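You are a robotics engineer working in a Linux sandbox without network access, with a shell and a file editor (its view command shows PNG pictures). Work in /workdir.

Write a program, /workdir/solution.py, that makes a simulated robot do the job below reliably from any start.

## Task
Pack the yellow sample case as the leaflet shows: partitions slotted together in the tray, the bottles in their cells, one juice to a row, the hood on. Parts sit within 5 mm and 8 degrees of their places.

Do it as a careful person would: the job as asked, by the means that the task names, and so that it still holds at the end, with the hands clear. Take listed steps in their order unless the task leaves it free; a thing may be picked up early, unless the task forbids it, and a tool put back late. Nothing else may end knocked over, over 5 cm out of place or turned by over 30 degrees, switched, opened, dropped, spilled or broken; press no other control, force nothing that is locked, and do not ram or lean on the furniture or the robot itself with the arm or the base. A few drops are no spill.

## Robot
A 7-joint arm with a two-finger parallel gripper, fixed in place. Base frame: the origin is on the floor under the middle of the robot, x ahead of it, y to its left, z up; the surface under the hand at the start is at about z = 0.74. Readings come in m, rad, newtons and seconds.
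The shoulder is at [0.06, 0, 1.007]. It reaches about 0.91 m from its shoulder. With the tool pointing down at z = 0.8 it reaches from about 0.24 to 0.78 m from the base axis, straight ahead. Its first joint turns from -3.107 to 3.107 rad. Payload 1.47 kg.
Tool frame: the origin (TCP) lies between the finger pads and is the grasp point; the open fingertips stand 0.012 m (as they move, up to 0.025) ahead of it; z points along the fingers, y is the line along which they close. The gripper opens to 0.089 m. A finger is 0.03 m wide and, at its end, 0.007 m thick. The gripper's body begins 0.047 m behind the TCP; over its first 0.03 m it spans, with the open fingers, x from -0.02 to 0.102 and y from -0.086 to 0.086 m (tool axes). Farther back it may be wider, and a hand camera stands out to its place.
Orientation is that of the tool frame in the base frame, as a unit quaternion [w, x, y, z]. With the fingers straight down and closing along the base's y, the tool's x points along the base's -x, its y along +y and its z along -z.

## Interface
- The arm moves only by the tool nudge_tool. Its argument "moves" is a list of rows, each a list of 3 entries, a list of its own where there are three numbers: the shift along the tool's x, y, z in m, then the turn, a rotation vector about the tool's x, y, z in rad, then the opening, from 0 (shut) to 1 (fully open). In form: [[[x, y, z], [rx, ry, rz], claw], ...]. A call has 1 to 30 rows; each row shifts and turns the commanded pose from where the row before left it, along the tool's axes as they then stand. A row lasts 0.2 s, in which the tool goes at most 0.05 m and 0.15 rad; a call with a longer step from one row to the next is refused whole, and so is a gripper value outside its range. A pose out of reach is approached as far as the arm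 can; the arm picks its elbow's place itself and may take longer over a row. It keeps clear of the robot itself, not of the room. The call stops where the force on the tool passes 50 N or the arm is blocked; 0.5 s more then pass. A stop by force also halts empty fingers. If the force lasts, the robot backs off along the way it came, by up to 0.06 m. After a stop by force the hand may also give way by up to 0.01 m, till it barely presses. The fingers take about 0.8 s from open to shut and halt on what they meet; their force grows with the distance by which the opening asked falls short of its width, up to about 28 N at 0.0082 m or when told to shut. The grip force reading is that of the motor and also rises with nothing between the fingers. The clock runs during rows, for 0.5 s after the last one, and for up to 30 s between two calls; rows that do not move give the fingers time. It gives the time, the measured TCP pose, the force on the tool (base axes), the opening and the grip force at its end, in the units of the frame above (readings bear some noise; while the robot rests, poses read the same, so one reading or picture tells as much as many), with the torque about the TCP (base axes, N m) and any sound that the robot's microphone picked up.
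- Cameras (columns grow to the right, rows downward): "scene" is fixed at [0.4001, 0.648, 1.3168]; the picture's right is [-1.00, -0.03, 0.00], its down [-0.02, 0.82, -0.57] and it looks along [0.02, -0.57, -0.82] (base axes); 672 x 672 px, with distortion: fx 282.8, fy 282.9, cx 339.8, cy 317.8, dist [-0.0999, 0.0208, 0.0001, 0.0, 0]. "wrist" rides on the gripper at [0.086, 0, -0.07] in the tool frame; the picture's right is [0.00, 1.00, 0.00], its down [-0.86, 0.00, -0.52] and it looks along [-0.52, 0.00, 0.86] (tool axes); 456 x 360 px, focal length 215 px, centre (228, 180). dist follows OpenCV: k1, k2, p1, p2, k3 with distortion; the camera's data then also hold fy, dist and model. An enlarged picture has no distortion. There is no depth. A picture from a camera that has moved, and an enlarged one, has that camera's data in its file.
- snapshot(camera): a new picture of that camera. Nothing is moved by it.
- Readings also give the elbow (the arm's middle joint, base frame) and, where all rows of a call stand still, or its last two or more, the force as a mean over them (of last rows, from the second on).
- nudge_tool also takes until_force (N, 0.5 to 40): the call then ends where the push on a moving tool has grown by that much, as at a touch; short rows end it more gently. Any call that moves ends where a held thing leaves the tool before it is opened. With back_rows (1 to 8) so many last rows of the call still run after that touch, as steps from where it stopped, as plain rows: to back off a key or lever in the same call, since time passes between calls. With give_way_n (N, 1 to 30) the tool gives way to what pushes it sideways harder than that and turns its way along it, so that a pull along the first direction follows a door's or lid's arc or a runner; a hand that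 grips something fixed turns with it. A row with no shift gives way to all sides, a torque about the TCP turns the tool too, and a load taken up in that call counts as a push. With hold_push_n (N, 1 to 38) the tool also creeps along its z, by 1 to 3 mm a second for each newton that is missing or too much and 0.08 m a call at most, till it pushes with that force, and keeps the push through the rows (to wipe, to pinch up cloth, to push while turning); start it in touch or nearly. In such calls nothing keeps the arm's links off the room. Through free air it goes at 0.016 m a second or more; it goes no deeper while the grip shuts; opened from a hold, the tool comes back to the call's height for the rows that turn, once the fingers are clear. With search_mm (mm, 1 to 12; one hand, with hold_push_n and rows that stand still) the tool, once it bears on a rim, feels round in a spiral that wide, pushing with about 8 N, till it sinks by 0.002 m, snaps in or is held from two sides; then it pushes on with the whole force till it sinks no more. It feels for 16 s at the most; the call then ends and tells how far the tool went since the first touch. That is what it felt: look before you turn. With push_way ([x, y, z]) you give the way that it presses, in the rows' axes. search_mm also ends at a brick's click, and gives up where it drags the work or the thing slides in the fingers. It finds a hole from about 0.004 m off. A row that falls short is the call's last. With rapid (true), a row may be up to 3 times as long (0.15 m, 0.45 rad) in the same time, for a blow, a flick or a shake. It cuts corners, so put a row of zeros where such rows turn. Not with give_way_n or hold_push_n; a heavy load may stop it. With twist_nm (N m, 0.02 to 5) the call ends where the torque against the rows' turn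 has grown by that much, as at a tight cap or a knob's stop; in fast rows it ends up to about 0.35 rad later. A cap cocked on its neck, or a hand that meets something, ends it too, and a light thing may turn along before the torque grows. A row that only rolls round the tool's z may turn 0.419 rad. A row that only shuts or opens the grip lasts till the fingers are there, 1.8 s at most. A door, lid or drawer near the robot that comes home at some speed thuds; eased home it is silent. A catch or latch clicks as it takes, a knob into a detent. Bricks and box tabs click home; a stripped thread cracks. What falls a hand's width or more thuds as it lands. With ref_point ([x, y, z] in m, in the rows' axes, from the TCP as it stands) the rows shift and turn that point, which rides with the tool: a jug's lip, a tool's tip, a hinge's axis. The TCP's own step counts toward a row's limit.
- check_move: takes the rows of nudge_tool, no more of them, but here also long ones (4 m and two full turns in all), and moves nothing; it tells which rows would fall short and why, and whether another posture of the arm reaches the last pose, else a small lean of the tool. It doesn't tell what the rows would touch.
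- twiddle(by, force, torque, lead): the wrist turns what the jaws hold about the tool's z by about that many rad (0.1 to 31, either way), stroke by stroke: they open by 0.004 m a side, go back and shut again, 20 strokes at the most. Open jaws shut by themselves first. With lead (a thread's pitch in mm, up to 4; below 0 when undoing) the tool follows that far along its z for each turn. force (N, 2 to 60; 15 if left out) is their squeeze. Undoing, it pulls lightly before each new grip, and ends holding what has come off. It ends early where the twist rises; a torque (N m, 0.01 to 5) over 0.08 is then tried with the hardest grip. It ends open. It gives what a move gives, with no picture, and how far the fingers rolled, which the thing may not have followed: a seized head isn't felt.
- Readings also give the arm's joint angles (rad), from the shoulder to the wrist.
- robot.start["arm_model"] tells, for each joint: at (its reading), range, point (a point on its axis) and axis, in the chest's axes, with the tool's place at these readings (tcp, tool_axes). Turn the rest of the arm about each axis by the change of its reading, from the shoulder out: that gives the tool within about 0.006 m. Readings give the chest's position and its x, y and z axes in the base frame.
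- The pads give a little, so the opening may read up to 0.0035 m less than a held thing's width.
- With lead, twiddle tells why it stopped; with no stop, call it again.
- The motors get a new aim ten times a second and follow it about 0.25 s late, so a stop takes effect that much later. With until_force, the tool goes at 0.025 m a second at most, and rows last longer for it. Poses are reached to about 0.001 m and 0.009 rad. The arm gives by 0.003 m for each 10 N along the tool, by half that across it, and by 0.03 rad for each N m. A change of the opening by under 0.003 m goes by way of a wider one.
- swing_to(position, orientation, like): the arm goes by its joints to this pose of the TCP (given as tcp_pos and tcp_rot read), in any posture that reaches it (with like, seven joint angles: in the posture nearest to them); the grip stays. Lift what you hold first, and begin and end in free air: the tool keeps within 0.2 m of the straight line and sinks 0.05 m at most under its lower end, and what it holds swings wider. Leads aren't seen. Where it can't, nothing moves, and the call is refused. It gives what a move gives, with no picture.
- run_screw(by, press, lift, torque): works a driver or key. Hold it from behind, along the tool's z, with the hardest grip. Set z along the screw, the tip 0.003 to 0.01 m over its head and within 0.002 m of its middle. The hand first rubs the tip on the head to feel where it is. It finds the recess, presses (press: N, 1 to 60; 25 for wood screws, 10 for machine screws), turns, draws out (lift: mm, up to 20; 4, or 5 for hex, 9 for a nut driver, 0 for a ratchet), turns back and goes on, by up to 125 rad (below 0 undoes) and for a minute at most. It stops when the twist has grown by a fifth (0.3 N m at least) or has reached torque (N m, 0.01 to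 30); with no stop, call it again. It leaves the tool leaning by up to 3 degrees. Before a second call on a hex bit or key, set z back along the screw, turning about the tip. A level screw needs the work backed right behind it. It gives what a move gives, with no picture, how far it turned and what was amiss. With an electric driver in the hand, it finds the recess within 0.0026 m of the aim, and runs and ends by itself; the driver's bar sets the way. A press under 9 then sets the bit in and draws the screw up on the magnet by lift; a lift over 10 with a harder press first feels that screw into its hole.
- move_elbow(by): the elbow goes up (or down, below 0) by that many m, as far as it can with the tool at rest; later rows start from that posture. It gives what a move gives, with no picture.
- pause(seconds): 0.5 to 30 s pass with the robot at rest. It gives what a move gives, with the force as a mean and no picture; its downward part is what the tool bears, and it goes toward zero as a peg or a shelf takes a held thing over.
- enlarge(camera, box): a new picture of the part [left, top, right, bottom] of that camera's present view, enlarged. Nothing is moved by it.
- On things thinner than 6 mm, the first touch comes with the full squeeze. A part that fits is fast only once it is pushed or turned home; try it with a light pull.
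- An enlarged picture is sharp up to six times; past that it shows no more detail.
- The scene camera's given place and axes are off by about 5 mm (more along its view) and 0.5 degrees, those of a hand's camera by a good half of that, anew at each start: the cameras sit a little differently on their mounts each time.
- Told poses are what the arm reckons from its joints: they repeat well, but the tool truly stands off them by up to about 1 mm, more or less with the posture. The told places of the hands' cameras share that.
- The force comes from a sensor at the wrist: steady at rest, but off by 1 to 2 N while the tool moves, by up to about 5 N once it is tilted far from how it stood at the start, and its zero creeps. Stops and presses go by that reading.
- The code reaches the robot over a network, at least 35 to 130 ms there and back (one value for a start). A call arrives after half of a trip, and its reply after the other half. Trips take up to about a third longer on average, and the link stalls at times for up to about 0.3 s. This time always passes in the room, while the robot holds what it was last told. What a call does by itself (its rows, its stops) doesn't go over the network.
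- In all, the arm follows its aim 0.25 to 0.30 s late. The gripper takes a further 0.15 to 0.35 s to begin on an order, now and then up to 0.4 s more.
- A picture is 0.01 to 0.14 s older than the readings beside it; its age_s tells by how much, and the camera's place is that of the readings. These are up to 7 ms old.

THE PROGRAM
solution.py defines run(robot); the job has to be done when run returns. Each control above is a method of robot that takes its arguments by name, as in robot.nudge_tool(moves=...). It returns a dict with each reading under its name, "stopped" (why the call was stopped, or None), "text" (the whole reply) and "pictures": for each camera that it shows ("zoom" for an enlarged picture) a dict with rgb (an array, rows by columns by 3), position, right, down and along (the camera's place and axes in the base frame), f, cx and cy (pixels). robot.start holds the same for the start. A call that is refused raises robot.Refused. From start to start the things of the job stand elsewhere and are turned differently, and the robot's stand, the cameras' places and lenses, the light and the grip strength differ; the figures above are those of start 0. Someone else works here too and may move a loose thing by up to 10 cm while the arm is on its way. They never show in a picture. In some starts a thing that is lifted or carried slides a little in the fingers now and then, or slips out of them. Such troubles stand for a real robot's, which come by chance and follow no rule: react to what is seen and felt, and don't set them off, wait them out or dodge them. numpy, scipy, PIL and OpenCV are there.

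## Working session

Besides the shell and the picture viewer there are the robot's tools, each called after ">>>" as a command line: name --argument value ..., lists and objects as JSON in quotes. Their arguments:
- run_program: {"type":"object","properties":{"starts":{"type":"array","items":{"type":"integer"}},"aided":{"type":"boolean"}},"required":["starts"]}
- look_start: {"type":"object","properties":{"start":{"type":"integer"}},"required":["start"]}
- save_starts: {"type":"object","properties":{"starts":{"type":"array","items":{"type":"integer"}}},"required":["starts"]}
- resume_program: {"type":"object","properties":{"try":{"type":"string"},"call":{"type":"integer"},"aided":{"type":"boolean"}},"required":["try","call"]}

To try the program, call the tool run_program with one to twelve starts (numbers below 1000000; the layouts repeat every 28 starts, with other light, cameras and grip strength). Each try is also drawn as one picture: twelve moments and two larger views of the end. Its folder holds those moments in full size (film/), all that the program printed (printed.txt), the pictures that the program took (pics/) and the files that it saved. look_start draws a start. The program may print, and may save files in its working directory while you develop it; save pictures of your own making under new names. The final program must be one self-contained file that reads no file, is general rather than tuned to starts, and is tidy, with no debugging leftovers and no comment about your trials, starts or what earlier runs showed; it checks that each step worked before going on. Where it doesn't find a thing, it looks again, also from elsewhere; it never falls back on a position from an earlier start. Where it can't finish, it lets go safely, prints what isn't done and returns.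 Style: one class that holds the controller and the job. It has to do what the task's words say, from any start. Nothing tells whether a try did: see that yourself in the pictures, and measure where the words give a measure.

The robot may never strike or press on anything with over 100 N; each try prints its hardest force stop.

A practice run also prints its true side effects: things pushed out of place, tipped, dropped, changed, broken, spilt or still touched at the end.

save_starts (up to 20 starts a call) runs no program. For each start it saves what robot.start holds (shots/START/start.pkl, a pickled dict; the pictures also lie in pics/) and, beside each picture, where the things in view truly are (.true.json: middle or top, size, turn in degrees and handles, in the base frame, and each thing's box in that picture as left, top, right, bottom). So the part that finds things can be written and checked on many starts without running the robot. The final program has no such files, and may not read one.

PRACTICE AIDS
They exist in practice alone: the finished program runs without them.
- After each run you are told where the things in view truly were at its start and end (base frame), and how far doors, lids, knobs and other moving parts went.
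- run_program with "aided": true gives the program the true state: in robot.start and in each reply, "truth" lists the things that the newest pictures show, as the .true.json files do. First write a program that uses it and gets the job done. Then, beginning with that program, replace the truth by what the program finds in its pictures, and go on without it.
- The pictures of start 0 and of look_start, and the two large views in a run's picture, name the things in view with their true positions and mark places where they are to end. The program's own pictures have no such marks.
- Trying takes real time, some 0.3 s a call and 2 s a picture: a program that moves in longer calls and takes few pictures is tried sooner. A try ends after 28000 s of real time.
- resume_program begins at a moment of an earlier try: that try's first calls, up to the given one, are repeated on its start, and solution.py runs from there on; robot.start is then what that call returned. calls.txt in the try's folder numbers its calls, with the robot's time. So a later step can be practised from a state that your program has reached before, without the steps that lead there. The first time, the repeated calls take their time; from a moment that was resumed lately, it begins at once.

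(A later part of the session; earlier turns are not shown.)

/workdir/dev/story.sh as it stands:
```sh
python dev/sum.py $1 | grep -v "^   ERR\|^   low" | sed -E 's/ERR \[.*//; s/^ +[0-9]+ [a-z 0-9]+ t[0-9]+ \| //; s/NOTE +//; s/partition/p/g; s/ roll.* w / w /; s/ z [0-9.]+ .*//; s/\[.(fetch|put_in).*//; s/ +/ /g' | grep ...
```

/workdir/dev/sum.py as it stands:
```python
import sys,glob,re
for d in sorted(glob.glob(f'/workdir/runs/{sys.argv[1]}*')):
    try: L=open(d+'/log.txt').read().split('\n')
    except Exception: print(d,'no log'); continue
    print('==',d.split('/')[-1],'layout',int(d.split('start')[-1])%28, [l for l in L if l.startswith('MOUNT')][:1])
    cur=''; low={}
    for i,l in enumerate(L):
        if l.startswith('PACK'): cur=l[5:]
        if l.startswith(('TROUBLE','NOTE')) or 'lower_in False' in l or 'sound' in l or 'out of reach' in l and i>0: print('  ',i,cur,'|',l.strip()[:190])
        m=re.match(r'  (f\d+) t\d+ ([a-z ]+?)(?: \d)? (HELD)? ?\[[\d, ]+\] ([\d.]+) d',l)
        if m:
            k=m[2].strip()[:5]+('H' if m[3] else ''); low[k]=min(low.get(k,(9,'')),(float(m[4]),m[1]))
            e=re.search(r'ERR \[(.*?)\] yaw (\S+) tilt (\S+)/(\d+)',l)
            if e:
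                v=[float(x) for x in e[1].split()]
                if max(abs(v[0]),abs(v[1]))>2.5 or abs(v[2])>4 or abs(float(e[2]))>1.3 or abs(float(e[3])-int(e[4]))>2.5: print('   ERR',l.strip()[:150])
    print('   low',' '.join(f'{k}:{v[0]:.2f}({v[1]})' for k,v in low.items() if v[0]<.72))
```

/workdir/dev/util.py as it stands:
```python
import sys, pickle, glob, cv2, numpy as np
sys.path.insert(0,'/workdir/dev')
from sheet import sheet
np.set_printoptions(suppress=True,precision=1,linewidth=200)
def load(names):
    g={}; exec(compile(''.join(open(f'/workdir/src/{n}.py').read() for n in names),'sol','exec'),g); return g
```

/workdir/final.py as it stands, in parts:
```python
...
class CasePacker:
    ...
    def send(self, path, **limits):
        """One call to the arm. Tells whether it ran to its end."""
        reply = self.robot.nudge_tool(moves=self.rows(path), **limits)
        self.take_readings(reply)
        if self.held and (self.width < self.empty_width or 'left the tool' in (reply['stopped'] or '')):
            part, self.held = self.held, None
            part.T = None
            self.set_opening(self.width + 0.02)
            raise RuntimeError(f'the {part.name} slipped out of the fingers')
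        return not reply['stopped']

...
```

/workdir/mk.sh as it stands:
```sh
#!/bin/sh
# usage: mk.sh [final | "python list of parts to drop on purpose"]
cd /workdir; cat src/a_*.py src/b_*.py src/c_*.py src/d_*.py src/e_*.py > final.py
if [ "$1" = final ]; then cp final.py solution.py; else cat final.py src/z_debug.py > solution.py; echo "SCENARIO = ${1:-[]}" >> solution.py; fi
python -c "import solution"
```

```bash
cd /workdir && sed -n 270,520p src/e_job.py; cat src/z_debug.py
```

```text
        if not self.racked() or gap_to(HOLDER.solids, apply(inv(self.holder.T), skin)) > 0.03:
            raise RuntimeError(f'there is no way to get at the {part.name}')
        self.slide_holder(-0.04 * self.across_holder(skin.mean(0)), but=[part])

    def across_holder(self, place):
        """The direction across the holder's slots that leads toward a place."""
        return self.holder.T[:3, 1] * np.sign(self.holder.T[:3, 1] @ (place - self.holder.T[:3, 3]))

    def way_free(self, shift, but=()):
        """Whether the holder, with its partitions, can be pushed that far over the table."""
        rack = [self.holder] + self.racked()
        rim = apply(pose(shift) @ self.holder.T, np.array(list(product((-0.03, 0.03), (-0.05, 0.05), [0]))))
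        return self.on_table(rim) and all(self.room_for(p.shape.solids, pose(t * shift) @ p.T, [*rack, *but]) > 0.004
                                          for p in rack for t in (0.25, 0.5, 0.75, 1))

    def push_holder(self, shift):
        """Slide the holder across its slots by the partition that is in the fingers."""
        if not self.feel(pose(shift) @ self.tool, 0.005, 8):
            raise RuntimeError('the holder sticks')
        self.holder.T = pose(shift) @ self.holder.T
        self.fill_rack()

    def slide_holder(self, shift, but=()):
        """Take the holder by its nearest partition and slide it, or else first clear its way."""
        if not self.way_free(shift, but):
            return self.move_bottle_from(apply(pose(shift) @ self.holder.T, HOLDER.skin))
        nearest = min(self.racked(), key=lambda card: norm(card.T[:3, 3] - SHOULDER))
        self.locate(nearest)
        grip = self.best_grip(nearest)
        if grip is None:
            raise RuntimeError('the holder cannot be taken')
        self.take(nearest, grip)
        self.push_holder(shift)
        self.release(0.02)

    def draw_holder_in(self, card):
        """Draw the holder toward the robot until that partition can be reached."""
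        across = self.across_holder(SHOULDER)
        plain_holds = [way for way in card.holds if way.cost == 0 and slant(way.T) < 9 * DEG]
        for way in np.arange(0.012, 0.16, 0.004):
            poses = self.turns_of(card, pose((way - 0.006) * across) @ card.T)
            if any(self.can_reach(T @ way_to_hold.T) for T, way_to_hold in product(poses, plain_holds)):
                break
        self.slide_holder(way * across)

    def ease(self, part):
        """Do one thing that makes a part easier to take."""
        if part.racked:
            return self.draw_holder_in(part)
        plan = self.plan_easing(part)
        if plan is None:
            return self.make_room(part)
        if plan.grip is None:
            return self.drag(part, plan)
        self.take(part, plan.grip)
        self.lift()
        if plan.T is None:
            return self.put_aside()
        self.set_down(plan.T)

    def fetch(self, part):
        """Find a part, make it ready to be taken if need be, and lift it, unless it sits in its place."""
        for _ in range(8):
            self.locate(part)
            if self.seated(part, margin=0.25):
                return
            grip = self.best_grip(part)
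            if grip:
                break
            self.ease(part)
        else:
            raise RuntimeError(f'the {part.name} cannot be taken')
        self.take(part, grip)
        if self.racked() == [part]:
            back = self.holder.T[:3, 1] * (self.holder.T[:3, 1] @ (self.holder.home - self.holder.T)[:3, 3])
            if norm(back) > 0.015 and self.way_free(back):
                self.push_holder(back)
        self.lift()

    # ---------------------------------------------------------------- putting a part in

    def over_seat(self, seat, height):
        """The tool pose that holds the part straight, that high over its seat."""
        return raised(self.tray.T @ seat, height) @ inv(self.grip)

    def aim(self, part, T, doubt):
        """Hold the part near a tool pose over its seat, and measure both it and the tray."""
        if part is self.hood:  # it hides the tray unless it is drawn back
            edge = apply(T @ self.grip, np.array([0.0835, 0, 0.1015]))
            camera = T @ self.mount
            ray = unit(edge - camera[:3, 3]) + unit(camera[:3, :3] @ [0, -0.8, 1])
            seen = camera[:3, 3] + ray * (TABLE + 0.05 - camera[2, 3]) / ray[2]
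            T = pose((apply(T @ self.grip, np.array([0.072, 0, 0])) - seen) * [1, 1, 0]) @ T
        views = [self.look_at([self.tray, part], T)]
        skin, in_hand = part.shape.skin, apply(self.grip, part.shape.skin)
        if part is self.hood:
            rim = apply(self.tray.T, TRAY.skin[TRAY.skin[:, 2] > 0.04])
            ahead = apply(inv(self.tool), rim)[:, 0]
            views.append(self.snap(rim[ahead > ahead.max() - 0.04]))
        elif part.tint == 'brown':
            end, top = skin[:, 0] > skin[:, 0].max() - 0.005, skin[:, 2] > 0.07
            for piece in (end & (skin[:, 2] < 0.01), end & top, top & (abs(in_hand[:, 0]) < 0.035)):
                views.append(self.snap(apply(part.T, skin[piece])))
        if self.fit_in_hand(part, views) < 0.5:
            self.put_aside()
            raise RuntimeError(f'the {part.name} has shifted too far in the fingers')
        self.grip = inv(self.tool) @ part.T
        self.confirm(self.tray, views, doubt)

    def lower_in(self, part, seat):
        """Lower the held part into its seat, feeling at each rim whether it passes. Tells whether it is home."""
        for height in (part.T[2, 3] - TABLE - seat[2, 3], part.gates[0] + 0.005):
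            self.line(self.over_seat(seat, height), self.GENTLE)
        unloaded = self.rest()
        for gate in part.gates:
            if not (self.feel(self.over_seat(seat, gate + 0.004), 0.005, 4)
                    and self.feel(self.over_seat(seat, gate - 0.004), self.CREEP, 4)
                    and self.rest() < unloaded + 1.5):
                return False
        if self.feel(self.over_seat(seat, 0.006), 0.005, 4):
            self.feel(self.over_seat(seat, -0.002), self.CREEP, 3)
        return part.T[2, 3] < TABLE + seat[2, 3] + 0.012

    def put_in(self, part):
        """Carry the held part to the tray and seat it. Tells whether it went in."""
        if self.tray.T is None:
            raise RuntimeError('the tray was not found')
        seat = self.seat_for(part, Rec(T=inv(self.grip), width=self.grip_width))
        if seat is None:
            return False
        above = max(part.gates[0] + 0.03, 0.125 - part.seat[2, 3])
        self.aim(part, self.over_seat(seat, above + 0.02 * (part is self.hood)), 6)
        for aside in [(0, 0, 0)] * 2 + circle(0, 1.2 * MM, 4) + circle(0, 2.4 * MM, 4):
            self.aim(part, self.over_seat(seat, above if part is self.hood else part.gates[0] + 0.012), 2)
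            if self.lower_in(part, pose(aside) @ seat):
                self.release()
                self.line(raised(self.tool, 0.04), self.GENTLE)
                return True
            self.line(raised(self.tool, TABLE + seat[2, 3] + above - part.T[2, 3]), self.GENTLE)
        return False

    def seated(self, part, margin=0.0):
        """Whether a part, as it was last measured, sits in its place, with that share of the tolerance to spare."""
        D = inv(self.tray.T @ part.seat) @ part.T
        turned = abs(np.sin(heading(D))) * (part.shape is not BOTTLE)
        shifted = norm(apply(D, part.shape.middle) - part.shape.middle)
        return max(shifted / 0.0045, tilt(D) / (5 * DEG), turned / (6.5 * DEG)) < 1 - margin

    def check_seats(self, parts, views):
        """Measure the parts in the tray; one that is off its place counts as unpacked. Tells whether all sit."""
        if parts != [self.hood]:
            self.confirm(self.tray, views, 3)
        for part in parts:
            fits = []
            for skew in (0, 7, -7, 14, -14, 21, -21, 28, -28) if part.shape is SHORT else (0,):
                part.packed, part.T = False, self.tray.T @ part.seat @ pose(turn=(0, 0, skew * DEG))
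                free = freedom(1.5, 1.5, 3, 1.5, 1.5, 1.5 * (part.shape is not BOTTLE))
                fits.append((self.fit(part, views, free), part.T))
                if fits[0][0] > 0.6:
                    break
            support, part.T = best_of(fits)
            if support < 0.45:
                raise RuntimeError(f'the {part.name} is not in its place')
            part.packed = self.seated(part)
        return all(part.packed for part in parts)

    def check_packed(self):
        """Look into the tray. Tells whether all that has been put in still sits right."""
        views = self.look_round(self.tray, ((-0.8, 0.22), (0.8, 0.22)))
        return self.check_seats([part for part in self.steps if part.packed], views)

    # ---------------------------------------------------------------- the job

    def tray_is_open(self):
        if self.held or self.hood.T is None or self.tray.T is None:
            return False
        return norm((apply(self.hood.T, HOOD.middle) - self.tray.T[:3, 3])[:2]) > 0.12

    def pack(self, part):
        if part is self.hood and self.tray_is_open() and not self.check_packed():
            return
        if self.held is not part:
            self.fetch(part)
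        if not self.held:
            part.packed = True
        elif self.put_in(part):
            aside = pose((0, 0.03 * (part.tint == 'brown'), 0))
            self.check_seats([part], [self.look_at([self.tray, part], raised(self.tool, 0.04) @ aside)])
        else:
            self.put_aside()
            if self.check_packed():
                raise RuntimeError(f'the {part.name} does not go in')

    def next_step(self):
        if (self.mount == self.MOUNT).all():
            return self.calibrate()
        part = next(part for part in self.steps if not part.packed)
        if self.held and self.held is not part:
            return self.put_aside()
        self.pack(part)

    def work(self):
        """Do the steps in turn; after a mishap, get clear, look at everything again and go on."""
        for _ in range(len(self.steps) + self.PATIENCE):
            try:
                if self.mishaps or not self.overview:
                    if self.held is self.hood:
                        self.put_aside()
                    self.survey()
                self.next_step()
                self.mishaps = 0
            except (RuntimeError, self.robot.Refused) as mishap:
                self.mishaps += 1
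                print(f'{mishap}; looking again')
            if self.hood.packed:
                return

    def let_go(self):
        """Leave nothing in the fingers: set it on a free spot, or else on what is beneath it."""
        try:
            self.put_aside()
        except RuntimeError:
            if self.held:
                self.feel(raised(self.tool, TABLE - apply(self.held.T, self.held.shape.skin)[:, 2].min()), 0.005, 3)
                self.release()

    def run(self):
        try:
            self.work()
            if self.held:
                self.let_go()
            self.rise()
        except (RuntimeError, self.robot.Refused) as failure:
            print(failure)
        left = [part.name for part in self.steps if not part.packed]
        print('Not done: ' + ', '.join(left) if left else 'The case is packed.')


def run(robot):
    CasePacker(robot).run()


import pickle, traceback, time as clock
np.set_printoptions(suppress=True, precision=1, linewidth=200)
LOG = open('log.txt', 'w')
def log(*a): print(*a, file=LOG, flush=True)
NAMES = {'tray': 'shelf tray', 'hood': 'case hood', 'holder': 'partition holder', 'orange bottle': 'orange juice bottle', 'apple bottle': 'apple juice bottle'}
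def brief(p): return None if p.T is None else '%s t%.0f h%.0f' % ((apply(p.T, p.shape.middle) * 1e3).round().astype(int).tolist(), tilt(p.T) / DEG, heading(p.T) / DEG)
PRESET = None
class Debug(CasePacker):
    pics = []; fits = []; truth = []; time = 0; last = None; quiet = False; events = []; merits = []
    def take_readings(self, reply):
        super().take_readings(reply); self.truth = reply.get('truth') or self.truth; self.time = reply['time']; self.last = reply
        if reply.get('stopped') or 'out of reach' in reply.get('text', '') or 'sound' in reply.get('text', ''):
            log('   t%.0f' % self.time, [l[:50] if l[0] == 's' else l[43:170] for l in reply['text'].split('\n') if l.startswith(('stopped', 'out of', 'sound'))], self.tool[:3, 3] * 1e3, self.force)
    def view_of(self, p):
        v = super().view_of(p); v.n = len(self.pics)
        self.pics.append(dict(rgb=cv2.imencode('.png', p['rgb'])[1], f=p['f'], cx=p['cx'], cy=p['cy'], T=self.tool.copy(), w=self.width, truth=self.truth, mount=self.mount.copy(), gain=self.gain, time=self.time)); return v
    def err(self, part):
        name = part.name.rstrip(' 123'); c = [t for t in self.truth if t['name'] == NAMES.get(name, name)]
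        if not c or part.T is None: return ''
        mid = apply(part.T, part.shape.middle); t = min(c, key=lambda t: norm(t['centre'] - mid))
        return 'ERR %s yaw %.1f tilt %.1f/%d' % (part.T[:3, :3].T @ (mid - t['centre']) * 1e3, 0 if part.shape is BOTTLE or t['tilt'] > 20 else (heading(part.T) / DEG - t['yaw'] + 90) % 180 - 90, tilt(part.T) / DEG, t['tilt'])
    def state(self):
        return dict(parts=[(p.name, None if p.T is None else p.T.copy(), p.packed, p.racked) for p in [self.tray, self.holder] + self.steps], table=self.table, leaflet=self.leaflet.T, overview=[v.n for v in self.overview], mount=self.mount.copy(), tool=self.tool.copy(), tone=self.table_tone, gain=self.gain, pic=len(self.pics))
    def event(self, kind, part=None):
        self.events.append(dict(self.state(), kind=kind, part=part and part.name)); return 'e%d' % (len(self.events) - 1)
    def note(self, part, T0, views, r, free=None, frame=None):
        D = inv(T0) @ part.T
        self.fits.append(dict(name=part.name, T0=T0, T=part.T.copy(), views=[v.n for v in views], free=free, frame=frame, support=r, held=part is self.held, mount=self.mount.copy(), others=[(p.name, p.T.copy()) for p in self.known() if p is not part]))
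        log('  f%d t%.0f' % (len(self.fits) - 1, self.time), part.name, 'HELD' if part is self.held else '', [v.n for v in views], '%.2f' % r, 'd', D[:3, 3] * 1e3, turn_of(D) / DEG, self.err(part))
    def fit(self, part, views, free, frame=None, mount_free=freedom()):
        T0 = part.T.copy(); r = super().fit(part, views, free, frame, mount_free)
        if self.quiet: self.tried.append((r, views))
        else: self.note(part, T0, views, r, free, frame)
        return r
    def fit_in_hand(self, part, views):
        T0 = part.T.copy(); self.quiet, self.tried = True, []; r = super().fit_in_hand(part, views); self.quiet = False; self.note(part, T0, views, r, part.free); return r
    def locate_stray(self, part):
        T0 = part.T.copy(); self.quiet, self.tried = True, []; e = self.event('stray', part)
        try: super().locate_stray(part)
        finally:
            self.quiet = False
            if self.tried and part.T is not None: self.note(part, T0, self.tried[-1][1], max(t[0] for t in self.tried[-20:]))
            log('NOTE stray', e, part.name, brief(part), self.err(part), 'f%d' % (len(self.fits) - 1))
    def seek(self, points, tint, views, last=None):
        T, m = super().seek(points, tint, views, last); self.merits.append('%s%.0f' % (tint[0], m * 100)); return T, m
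    def seek_in_space(self, *a):
        T, m = super().seek_in_space(*a); self.merits.append('S%.0f' % (m * 100)); return T, m
    def survey(self):
        self.merits = []; super().survey(); log('SURVEY', self.event('survey'), [v.n for v in self.overview], ' '.join(self.merits), 'table %.0f %.1f' % (self.table[:2, 3] @ self.table[:2, 0] * 1e3, heading(self.table) / DEG))
        log('  ', '; '.join('%s %s' % (p.name[:5], brief(p)) for p in [self.tray, self.holder] + self.steps if not p.packed and not p.racked))
    def calibrate(self):
        super().calibrate(); D = inv(self.MOUNT) @ self.mount; log('MOUNT', D[:3, 3] * 1e3, turn_of(D) * 1e3)
    def lower_in(self, part, seat):
        r = super().lower_in(part, seat); log('  lower_in', r, 'left %.1f' % ((part.T[2, 3] - TABLE - part.seat[2, 3]) * 1e3), self.force); return r
    def ease(self, part):
        log('NOTE ease', self.event('ease', part), part.name, 't%.0f' % self.time); super().ease(part)
    def slide_holder(self, shift, but=()):
        log('NOTE slide_holder', shift * 1e3); super().slide_holder(shift, but)
    def set_down(self, T):
        log('NOTE set_down', self.held.name, T[:3, 3] * 1e3, 'tilt %.0f slant %.0f' % (tilt(T) / DEG, slant(T @ inv(self.grip)) / DEG)); super().set_down(T)
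    def drag(self, part, plan):
        log('NOTE drag', part.name, plan.pull * 1e3, 'slant %.0f' % (slant(plan.tool) / DEG)); super().drag(part, plan)
    def pack(self, part):
        if '!' + part.name in SCENARIO: raise SystemExit
        log('PACK', part.name, 't%.0f' % self.time); super().pack(part)
    troubles = 0
    def next_step(self):
        if self.troubles > 8 + len(SCENARIO): raise SystemError('too many troubles')
        try: super().next_step()
        except Exception as e: self.troubles += 1; log('TROUBLE', 't%.0f' % self.time, str(e), [l.split()[-1] for l in traceback.format_exc().split('\n') if 'File' in l][4:]); raise
    def grasp(self, part, grip, width, askew):
        try: super().grasp(part, grip, width, askew)
        finally: log('NOTE' if slant(self.tool) > .5 or width > .03 else ' ', ' grasp', part.name, 'slant %.0f roll %.2f stretch %.3f w %.1f F %.1f z %.1f' % (slant(self.tool) / DEG, roll(self.tool), stretch(self.tool), self.width * 1e3, self.last['grip_force'], self.tool[2, 3] * 1e3), self.force, 'q', np.array(self.last['joint angles']) - [bearing(self.tool[:3, 3]), 0, 0, 0, 0, 0, 0])
    DROPS = []
    def put_in(self, part):
        if part.name in self.DROPS:
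            self.DROPS.remove(part.name); u = self.dice.uniform(0, 1.05) ** 1.3
            a, b = polar(self.tool), polar(hand(self.tray.T[:3, 3] * [1, 1, 0] + 1.01 * UP, bearing(self.tray.T[:3, 3])))
            if self.dice.uniform() < .35: self.line(raised(self.tool, -self.dice.uniform(0, .14)), self.GENTLE); b = a + [0, 0, 1, 0, 0, 0]
            else: self.travel(from_polar(*(a + (b - a) * u)))
            d = inv(self.tool)[:3, :3] @ (unit(from_polar(*b)[:3, 3] - from_polar(*a)[:3, 3]) * self.dice.uniform(0, .025) + self.dice.normal(size=3) * .004)
            r = self.dice.normal(size=3) * .025; self.held = None; part.T = None; self.claw = (self.width + .02) / .089
            self.send([self.tool @ pose(d * k, r * k) for k in (1, 2, 3)]); log('NOTE test drop', part.name, self.tool[:3, 3] * 1e3); raise RuntimeError('test drop')
        return super().put_in(part)
    def work(self):
        for s in SCENARIO:
            if s[0] == '@':
                for p in self.steps[:[p.name for p in self.steps].index(s[1:])]: p.packed, p.racked = True, False
        if PRESET:
            self.mount, self.mishaps = np.array(PRESET['mount']), 1
            for p, (n, T, pk, rk) in zip([self.tray, self.holder] + self.steps, PRESET['parts']):
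                p.packed, p.racked = pk, rk
                if p in (self.tray, self.holder): p.T, p.measured = np.array(T), True
            self.holder.home = self.holder.T
        if self.DROPS: self.PATIENCE += len(self.DROPS)
        super().work()
def run(robot):
    d = Debug(robot); d.dice = np.random.default_rng(int(robot.start['pictures']['wrist']['rgb'].sum())); d.DROPS = list(SCENARIO)
    try: d.run()
    except (SystemExit, SystemError) as e: print('stop', e)
    finally: pickle.dump(dict(pics=d.pics, fits=d.fits, events=d.events), open('dbg.pkl', 'wb'))
```

View /workdir/start0/pics/000_scene.png

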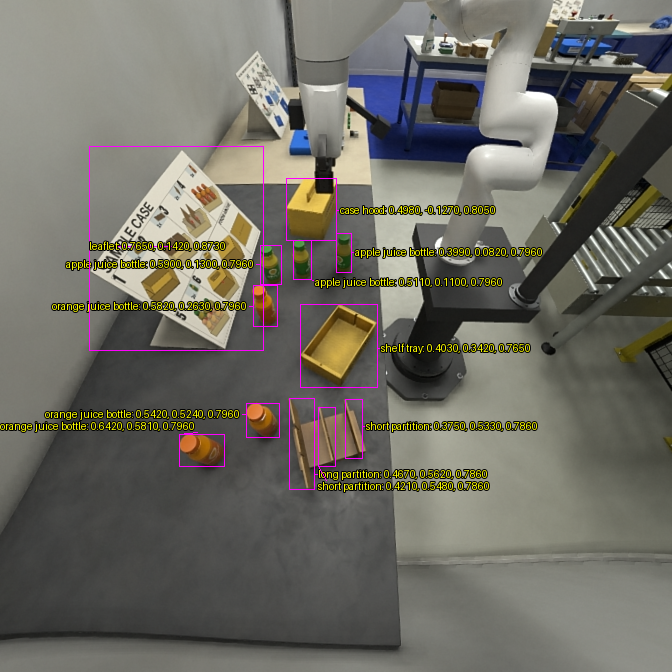

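```bash
cd /workdir && export OMP_NUM_THREADS=1 && sh dev/story.sh 049_start345 | cut -c1-170 | head -60; grep -n "f3[5-9]\|f4[0-5]" runs/049_start345/log.txt | cut -c1-190
```

```text
== 049_start345 layout 9 ['MOUNT [ 2.9 -0.2 4.7] [-0.1 2.7 0. ]']|test drop long p [ 172.2 551.5 1001.6]|TROUBLE t76 test drop |stray e2 long p [106, 563, 775] t150 h102 

66:  f35 t368 short partition 2  [47, 48] 0.91 d [-0.2 -0.2 -0.1] [-2.9  0.  -0. ] ERR [ 0.9  0.7 -0.1] yaw -0.4 tilt 2.9/3
73:  f36 t432 short partition 2  [55, 56, 57] 0.98 d [-3.6  0.5  4.6] [ 0.3  1.2 -0.3] ERR [0.2 1.1 0.4] yaw 0.0 tilt 90.7/90
74:NOTE stray e8 short partition 2 [54, 495, 742] t91 h33 ERR [0.2 1.1 0.4] yaw 0.0 tilt 90.7/90 f36
78:  f37 t482 short partition 2  [58, 59, 60] 0.97 d [ 1.4 -0.1 -3.1] [ -1.1   0.2 179.9] ERR [ 0.2 -1.1  0.7] yaw 0.0 tilt 90.6/90
79:NOTE stray e10 short partition 2 [81, 509, 742] t91 h-148 ERR [ 0.2 -1.1  0.7] yaw 0.0 tilt 90.6/90 f37
85:  f38 t542 short partition 2  [61, 62, 63] 0.97 d [-0.8 -1.4 -0.2] [ -0.6  -0.9 179.5] ERR [-0.4 -1.2  0.3] yaw 0.0 tilt 90.8/90
86:NOTE stray e12 short partition 2 [457, 55, 742] t91 h134 ERR [-0.4 -1.2  0.3] yaw 0.0 tilt 90.8/90 f38
88:  f39 t575 short partition 2 HELD [64, 65, 66, 67] 0.96 d [  6.9  -0.3 -12.9] [ 0.1 -5.4 -0.5] ERR [ 0.9 -0.5  1.7] yaw -0.5 tilt 5.1/2
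89:  f40 t575 tray  [64, 65, 66, 67] 0.99 d [-1.2  0.6  0. ] [0.  0.  0.1] ERR [-0.2 -0.2  0. ] yaw -0.9 tilt 0.0/0
90:  f41 t578 short partition 2 HELD [68, 69, 70, 71] 0.93 d [3.5 0.1 1.4] [ 0.  -1.6 -0.1] ERR [ 2.9 -1.1  3.7] yaw -0.2 tilt 1.8/3
91:  f42 t578 tray  [68, 69, 70, 71] 0.99 d [ 0.1 -0.4  0. ] [ 0.   0.  -0.2] ERR [-0.1 -0.7  0. ] yaw -1.0 tilt 0.0/0
94:  f43 t594 short partition 2 HELD [72, 73, 74, 75] 0.94 d [-0.1 -0.  -0. ] [ 0.  0. -0.] ERR [ 3.4 -0.   3.7] yaw -0.8 tilt 0.2/5
95:  f44 t594 tray  [72, 73, 74, 75] 0.99 d [-0.4  0.3  0. ] [0.  0.  0.1] ERR [-0.4 -0.3  0. ] yaw -0.9 tilt 0.0/0
98:  f45 t609 short partition 2 HELD [76, 77, 78, 79] 0.94 d [0. 0. 0.] [-0. -0.  0.] ERR [ 3.2 -0.5  3. ] yaw -0.8 tilt 0.3/5
```

```bash
cd /workdir/dev && export OMP_NUM_THREADS=1 && cat rp.py | head -40; python rp.py 049_start345 43; ls -t /tmp/*.png | head -2
```

```text
import sys,time; sys.path.insert(0,'/workdir/dev'); sys.path.insert(0,'/workdir')
from util import *
from final import *
import final
NAMES = {'tray': 'shelf tray', 'hood': 'case hood', 'holder': 'partition holder', 'orange bottle': 'orange juice bottle', 'apple bottle': 'apple juice bottle'}
class Replay(CasePacker):
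    def __init__(s,run):
        super().__init__(Rec(start=dict(tcp_rot=[1,0,0,0],tcp_pos=[0,0,0],grip_width=0,ft_force=[0,0,0])))
        s.d=pickle.load(open(glob.glob(f'/workdir/runs/{run}*/dbg.pkl')[0],'rb')); s.proto={p.name:p for p in [s.tray,s.holder]+s.steps}
    def known(s): return s.others
    def view(s,n,mount=None):
        p=dict(s.d['pics'][n]); p['rgb']=cv2.imdecode(p['rgb'],1); s.tool=p['T']; s.held=None; s.width=p['w']; s.gain=p['gain']; s.mount=p['mount'] if mount is None else mount
        v=s.view_of(p); v.truth=p['truth']; return v
    def mk(s,name,T): return Rec(**{**vars(s.proto.get(name) or s.proto[name+' 1']),'T':T.copy()})
    def setup(s,k):
        f=s.d['fits'][k]; V=[s.view(n,f['mount']) for n in f['views']]; s.others=[s.mk(*o) for o in f['others']]; return f,s.mk(f['name'],f['T0']),V
    def err(s,part,v):
        c=[t for t in v.truth if t['name']==NAMES.get(part.name.rstrip(' 123'),part.name.rstrip(' 123'))]
        if not c: return None
        mid=apply(part.T,np.array([0,0,c[0]['size'][2]/2])); t=min(c,key=lambda t:norm(t['centre']-mid))
        return np.r_[part.T[:3,:3].T@(mid-t['centre'])*1e3,0 if part.shape is BOTTLE else (heading(part.T)/DEG-t['yaw']+90)%180-90,tilt(part.T)/DEG-t['tilt']]
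    def draw(s,v,parts,k=2):
        im=cv2.resize(v.rgb.astype('u1'),None,fx=k,fy=k,interpolation=cv2.INTER_CUBIC)
        for p,col in zip(parts,((0,255,255),(255,0,255),(255,255,255))*4):
            pts,_,_=s.edge_points(p,v)
            for u in pixels(v,apply(inv(v.camera)@p.T,pts)): cv2.circle(im,tuple((((u+.5)*k-.5)*8).astype(int).tolist()),10,col,-1,cv2.LINE_AA,3)
        return im
if __name__=='__main__':
    r=Replay(sys.argv[1]); ims=[]; L=[]
    for a in sys.argv[2:]:
        if a[0]=='p': ims.append(cv2.resize(r.view(int(a[1:])).rgb.astype('u1'),None,fx=2,fy=2)); L.append(a); continue
        f,p,V=r.setup(int(a)); p.T=f['T']; ims+=[r.draw(v,[p]) for v in V]; L+=[a]*len(V)
    sheet(ims,'/tmp/s.png',2 if len(ims)<5 else 3,w=800 if len(ims)<5 else 600,labels=L)
class Scene(Replay):
    """restore the state at an event"""
    known=CasePacker.known
    def restore(s,k):
        e=s.d['events'][k]
        for n,T,pk,rk in e['parts']: p=s.proto[n]; p.T,p.packed,p.racked=T,pk,rk
        s.table,s.table_tone=e['table'],e['tone']; s.leaflet.T=e.get('leaflet'); s.overview=[s.view(n,e['mount']) for n in e['overview']]; s.gain=e['gain']
/tmp/s.png
/tmp/g.png
```

View /tmp/s.png

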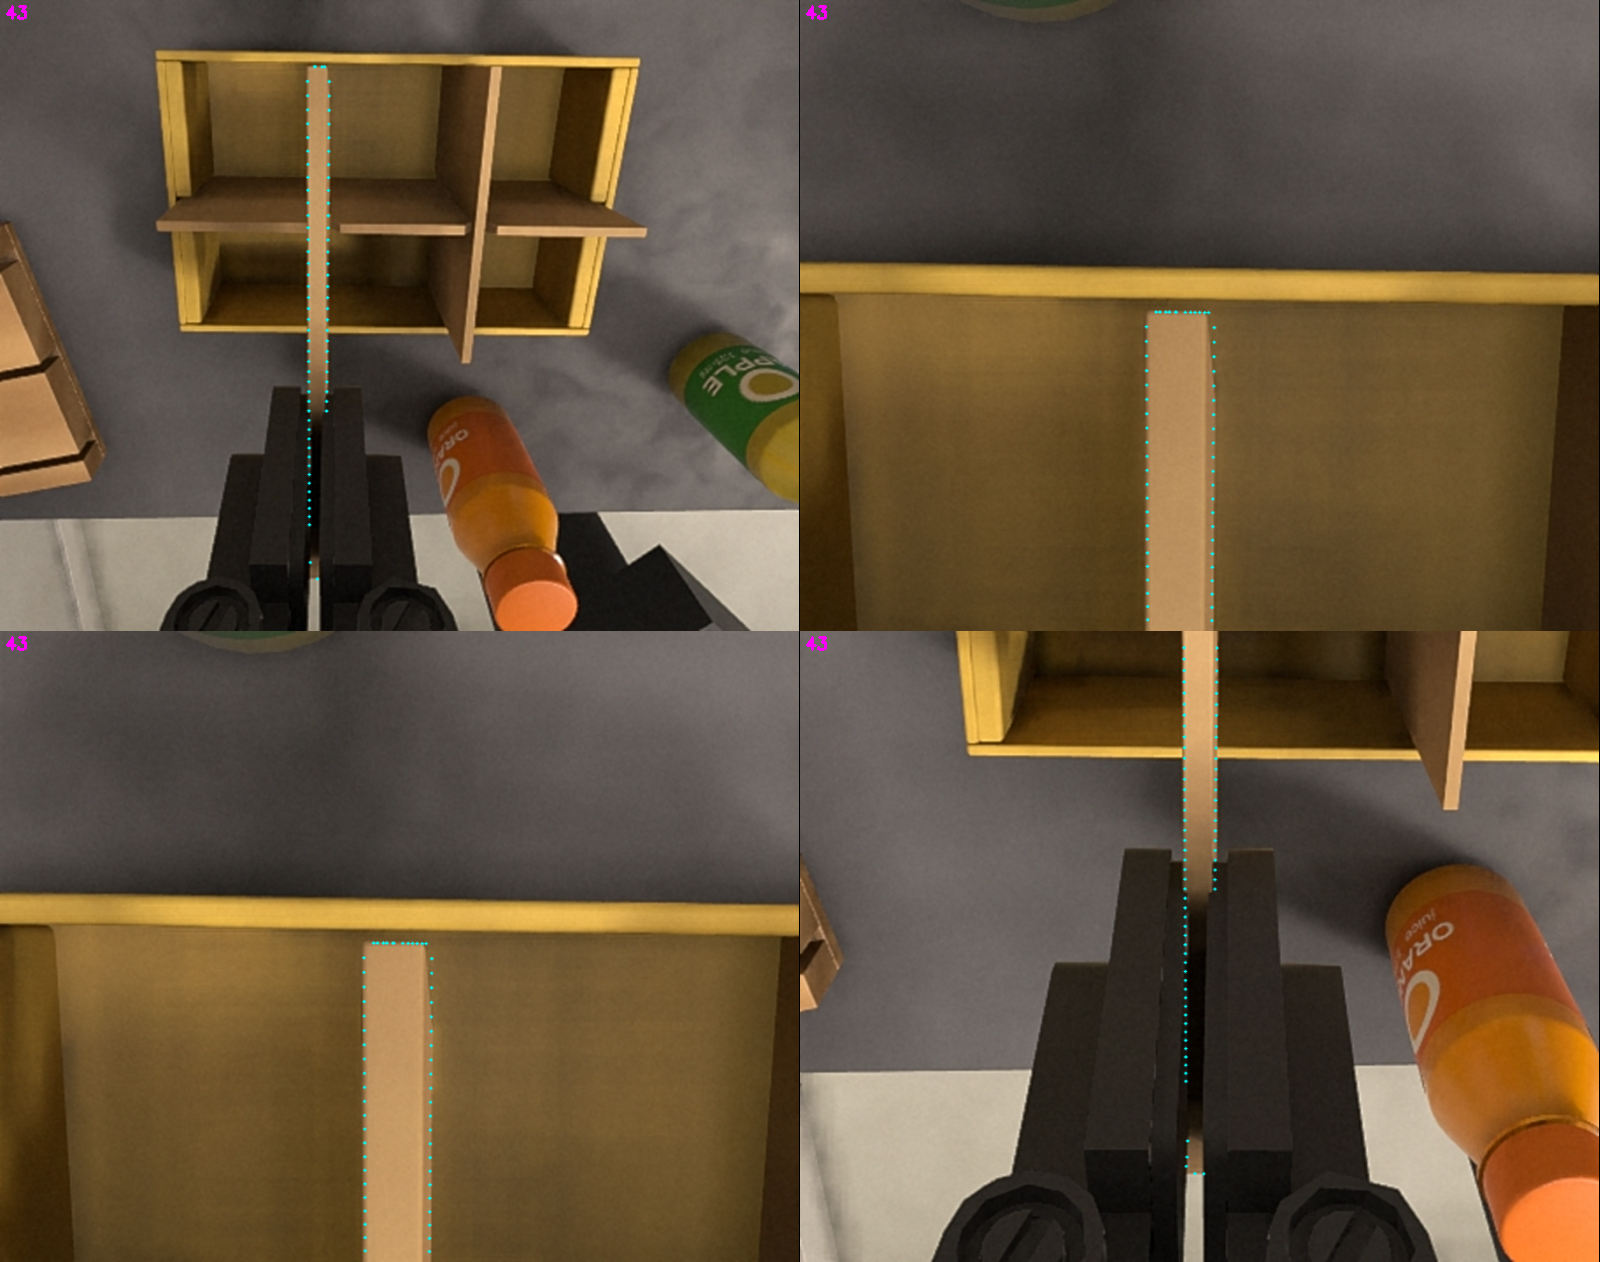

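```bash
cd /workdir && for r in $(ls runs | cut -c1-3 | uniq | tail -32); do n=$(ls -d runs/${r}_* | wc -l); td=$(cat runs/${r}_*/log.txt 2>/dev/null| grep -c "NOTE test drop"); echo "$r n=$n drops=$td lowerFalse=$(cat runs/${r}_*/log.txt 2>/dev/null| grep -c 'lower_in False') $(cat runs/${r}_*/log.txt 2>/dev/null| grep TROUBLE | grep -v 'test drop' | sed 's/TROUBLE t[0-9]* //; s/\[.*//; s/ [123] / /; s/orange //; s/apple //; s/long //; s/short //; s/out of the fingers//' | sort | uniq -c | tr -s ' ' | tr '\n' ';' | cut -c1-230)"; done
```

```text
016 n=1 drops=0 lowerFalse=0 
017 n=12 drops=0 lowerFalse=24  3 TROUBLE AttributeError("'Debug' object has no attribute 'stand_up'") 11 ; 5 TROUBLE RuntimeError('the bottle is not where it was') 13 ; 6 TROUBLE RuntimeError('the bottle slipped ') 22 ; 3 TROUBLE RuntimeError('the bottle slipp
018 n=1 drops=0 lowerFalse=0 
019 n=5 drops=0 lowerFalse=0  1 the bottle has shifted too far in the fingers ; 3 the bottle slipped ;
020 n=4 drops=5 lowerFalse=5  1 the arm fell of a pose ; 12 the holder is not where it was ; 1 the partition does not go in ; 25 the partition is not where it seemed to be ; 1 the partition slipped ;
022 n=1 drops=0 lowerFalse=0 
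023 n=4 drops=9 lowerFalse=49  1 the arm fell of a pose ; 1 the arm met something on its way ; 12 the bottle does not go in ; 1 the fingers met something beside the bottle ; 12 the fingers missed the bottle ; 16 there is no room to work in ;
024 n=1 drops=0 lowerFalse=0 
028 n=3 drops=3 lowerFalse=3  4 the bottle slipped ;
029 n=4 drops=10 lowerFalse=0  10 the arm fell of a pose ; 2 the bottle slipped ; 2 the partition cannot be taken ; 9 the partition is not where it seemed to be ; 3 the partition slipped ; 1 there is no room to work in ;
030 n=5 drops=11 lowerFalse=4  1 the bottle slipped ; 13 the partition is not where it seemed to be ; 4 the partition or the tray was not found ;
031 n=1 drops=0 lowerFalse=0 
032 n=1 drops=0 lowerFalse=0 
033 n=7 drops=0 lowerFalse=1  2 the bottle slipped ; 2 the hood slipped ;
034 n=12 drops=0 lowerFalse=4  1 the bottle slipped ; 1 the fingers missed the hood ; 2 the hood slipped ;
035 n=9 drops=0 lowerFalse=0  3 the bottle is not where it seemed to be ; 3 the bottle slipped ;
036 n=8 drops=11 lowerFalse=0  8 Debug.seek_in_space() takes 4 positional arguments but 5 were given ; 3 the bottle slipped ; 1 the fingers met something beside the hood ; 1 the hood slipped ; 1 the partition slipped ;
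037 n=1 drops=0 lowerFalse=0 
038 n=1 drops=0 lowerFalse=1  1 the fingers met something beside the bottle ; 1 the fingers met something beside the hood ; 1 the tray is not where it was ;
039 n=1 drops=0 lowerFalse=0 
040 n=1 drops=0 lowerFalse=0 
041 n=1 drops=0 lowerFalse=0 
042 n=10 drops=24 lowerFalse=1  1 the arm fell of a pose ; 1 the arm met something on its way ; 2 the bottle slipped ; 2 the fingers met something beside the hood ; 4 the fingers missed the hood ; 8 the hood is not where it seemed to be ; 3 the hood or the tray
043 n=1 drops=0 lowerFalse=0 
044 n=1 drops=0 lowerFalse=0 
045 n=1 drops=0 lowerFalse=0 
046 n=8 drops=21 lowerFalse=2  7 the arm fell of a pose ; 5 the bottle is not where it seemed to be ; 1 the bottle slipped ; 1 the fingers met something beside the hood ; 13 the fingers missed the partition ; 3 the partition is not where it seemed to be ; 13 t
047 n=1 drops=0 lowerFalse=0 
048 n=1 drops=0 lowerFalse=0 
049 n=12 drops=20 lowerFalse=10  1 the arm fell of a pose ; 1 the bottle slipped ; 10 the fingers missed the partition ; 1 the holder stands the other way round ; 8 the partition cannot be taken ; 1 the partition does not go in ; 5 the partition is not where it 
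050 n=12 drops=0 lowerFalse=3  4 the bottle slipped ; 3 the hood slipped ; 6 the partition slipped ;
051 n=12 drops=0 lowerFalse=0  5 the bottle slipped ; 1 the fingers met something beside the hood ;
```

```bash
cd /workdir && grep -l "lower_in False" runs/03[345]_*/log.txt runs/05[01]_*/log.txt; for f in $(grep -l "lower_in False" runs/03[345]_*/log.txt runs/05[01]_*/log.txt); do echo $f; grep -B4 -A3 "lower_in False" $f | grep -v " tray " | cut -c1-165; done; echo; for s in 353 354 355 356 357 358 359 360 361 362 363 364; do grep -q TROUBLE runs/050_start$s/log.txt && echo $s $(grep TROUBLE runs/050_start$s/log.txt | cut -c9-50 | tr '\n' ';'); done
```

```text
runs/033_start293/log.txt
runs/034_start288/log.txt
runs/050_start354/log.txt
runs/050_start359/log.txt
runs/050_start362/log.txt
runs/033_start293/log.txt
  f20 t111 long partition HELD [20, 21, 22, 23] 0.85 d [0. 0. 0.] [ 0.  0. -0.] ERR [-1.   0.4 -0.3] yaw -0.1 tilt 0.4/1
   t119 ['stopped in row 2: the force on the tool changed by'] [367.7 546.5 860.4] [0.3 0.  0. ]
  lower_in False left 41.6 [0.3 0.  0. ]
  f22 t123 long partition HELD [24, 25, 26, 27] 0.87 d [-0. -0. -0.] [-0.  0.  0.] ERR [-0.2  0.2 -0.3] yaw 0.4 tilt 0.4/1
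   t133 ['stopped in row 6: the force on the tool changed by'] [368.1 545.7 818.9] [ 0.3 -0.1 -0.1]
runs/034_start288/log.txt
  f12 t80 long partition HELD [16, 17, 18, 19] 0.88 d [ 0.1 -0.   0.1] [ 0.  -0.1  0. ] ERR [-0.5  1.2 -1.2] yaw -0.5 tilt 0.3/0
   t87 ['stopped in row 2: the force on the tool changed by'] [534.4 281.5 861.2] [ 0.1 -0.3  0.4]
  lower_in False left 41.8 [ 0.1 -0.3  0.4]
  f14 t91 long partition HELD [20, 21, 22, 23] 0.88 d [-0.  0. -0.] [ 0.  0. -0.] ERR [-0.3  0.5 -1.1] yaw -0.5 tilt 0.4/0
   t99 ['stopped in row 2: the force on the tool changed by'] [533.  280.9 859.8] [ 0.3 -0.2  0. ]
  lower_in False left 40.4 [ 0.3 -0.2  0. ]
  f16 t103 long partition HELD [24, 25, 26, 27] 0.88 d [-0.1 -0.  -0. ] [-0.   0.1  0. ] ERR [-0.1  1.2 -1. ] yaw 0.0 tilt 0.3/0
   t110 ['stopped in row 2: the force on the tool changed by'] [535.3 283.8 861.7] [ 0.3 -0.2 -0.3]
  lower_in False left 42.3 [ 0.3 -0.2 -0.3]
  f18 t114 long partition HELD [28, 29, 30, 31] 0.88 d [ 0. -0.  0.] [-0. -0. -0.] ERR [-0.6  1.  -1.2] yaw 0.0 tilt 0.4/1
  lower_in False left 42.9 [ 1.1 -0.2  1.7]
  f20 t125 long partition HELD [32, 33, 34, 35] 0.89 d [0.  0.1 0. ] [ 0. -0.  0.] ERR [-0.6  1.3 -1.5] yaw -0.5 tilt 0.1/0
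   t136 ['stopped in row 6: the force on the tool changed by'] [532.4 281.7 818.2] [ 0.2 -0.4  0.2]
runs/050_start354/log.txt
  f15 t85 long partition HELD [16, 17, 18, 19] 0.85 d [-0.1  0.  -0.7] [-0.  -0.1 -0. ] 
   t94 ['stopped in row 3: the force on the tool changed by'] [511.6 161.2 859.3] [-0.2  0.4  0.1]
  lower_in False left 40.7 [-0.2  0.4  0.1]
  f17 t98 long partition HELD [20, 21, 22, 23] 0.89 d [ 0.1  0.  -0. ] [-0.  -0.2 -0. ] 
  lower_in True left -0.5 [ 0.4 -0.4  2. ]
runs/050_start359/log.txt
  f26 t135 short partition 1 HELD [27, 28, 29, 30] 0.91 d [-0.  -0.1  0. ] [-0.  -0.   0.1] 
   t146 ['stopped in row 5: the force on the tool changed by'] [534.8 232.9 866. ] [0.  0.3 0.1]
  lower_in False left 47.0 [0.  0.3 0.1]
  f28 t149 short partition 1 HELD [31, 32, 33, 34] 0.91 d [-1.6  0.  -1.6] [-0.   1.7 -0. ] 
   t165 ['stopped in row 5: the force on the tool changed by'] [534.2 233.3 819.7] [-0.3  0.3  0.5]
runs/050_start362/log.txt
  f26 t125 short partition 1 HELD [27, 28, 29, 30] 0.95 d [-0.  -0.  -0.3] [0.  0.  0.1] 
   t135 ['stopped in row 6: the force on the tool changed by'] [372.6 474.7 868.5] [ 0.  -0.6  1.5]
  lower_in False left 47.2 [ 0.  -0.6  1.5]
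  f28 t139 short partition 1 HELD [31, 32, 33, 34] 0.93 d [-3.1  0.1 -3.2] [ 0.1  3.3 -0.1] 
   t154 ['stopped in row 6: the force on the tool changed by'] [371.9 474.3 822.9] [-0.3 -1.1  1.1]

354 t338 the orange bottle 3 slipped out of th;t432 the apple bottle 1 slipped out of the;t636 the hood slipped out of the fingers [;
355 t442 the apple bottle 3 slipped out of the;t611 the hood slipped out of the fingers [;
357 t172 the short partition 2 slipped out of ;t469 the short partition 2 slipped out of ;t545 the short partition 2 slipped out of ;t676 the short partition 2 slipped out of ;t856 the orange bottle 1 slipped out of th;
359 t195 the short partition 2 slipped out of ;t265 the short partition 2 slipped out of ;
362 t504 the hood slipped out of the fingers [;
```

```bash
cd /workdir && cp -r src old/src_v2g && ./mk.sh && awk 'length>120{print FILENAME": "FNR": "length}' src/[a-e]_*.py; python - <<'E'
import ast,re,collections
s=open('final.py').read(); t=ast.parse(s)
defs=[n.name for n in ast.walk(t) if isinstance(n,(ast.FunctionDef,ast.ClassDef))]
names=[x.id for n in t.body if isinstance(n,ast.Assign) for x in ast.walk(n.targets[0]) if isinstance(x,ast.Name)]
imps=[(a.asname or a.name) for n in t.body if isinstance(n,(ast.Import,ast.ImportFrom)) for a in n.names]
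cls=[n for n in t.body if isinstance(n,ast.ClassDef)][0]
cn=[x.id for n in cls.body if isinstance(n,ast.Assign) for x in ast.walk(n.targets[0]) if isinstance(x,ast.Name)]
for d in defs+names+imps+cn:
    c=len(re.findall(r'\b'+d+r'\b',s))
    if c<2: print('unused',d)
print('no docstring:',[n.name for n in ast.walk(t) if isinstance(n,ast.FunctionDef) and not ast.get_docstring(n)])
E
python -m pyflakes final.py 2>&1 | head; wc -l final.py
```

```text
src/a_geometry.py: 173: 121
src/d_eyes.py: 277: 122
src/d_eyes.py: 464: 121
src/e_job.py: 89: 121
unused __init__
no docstring: ['unit', 'pose', 'turn_of', 'apply', 'heading', 'tilt', 'slant', 'raised', 'box', 'circle', 'cone', 'loop', 'rectangle', 'box_edges', 'mirrored', 'tray_shape', 'bottle_shape', 'hood_shape', 'sample', 'bearing', 'from_polar', 'roll', 'run', 'over', '__init__', 'take_readings', 'rows', 'line', 'travel', 'set_opening', 'release', 'develop', 'search_edges', 'racked', 'fill_rack', 'confirm', 'stands', 'locate_in_rack', 'can_reach', 'lift', 'standing_bottles', 'tray_is_open', 'pack', 'next_step', 'run', 'part', 'card', 'bottle', 'score', 'score', 'score', 'score', 'border', 'room', 'merit']
python3.13: No module named pyflakes
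1561 final.py
```

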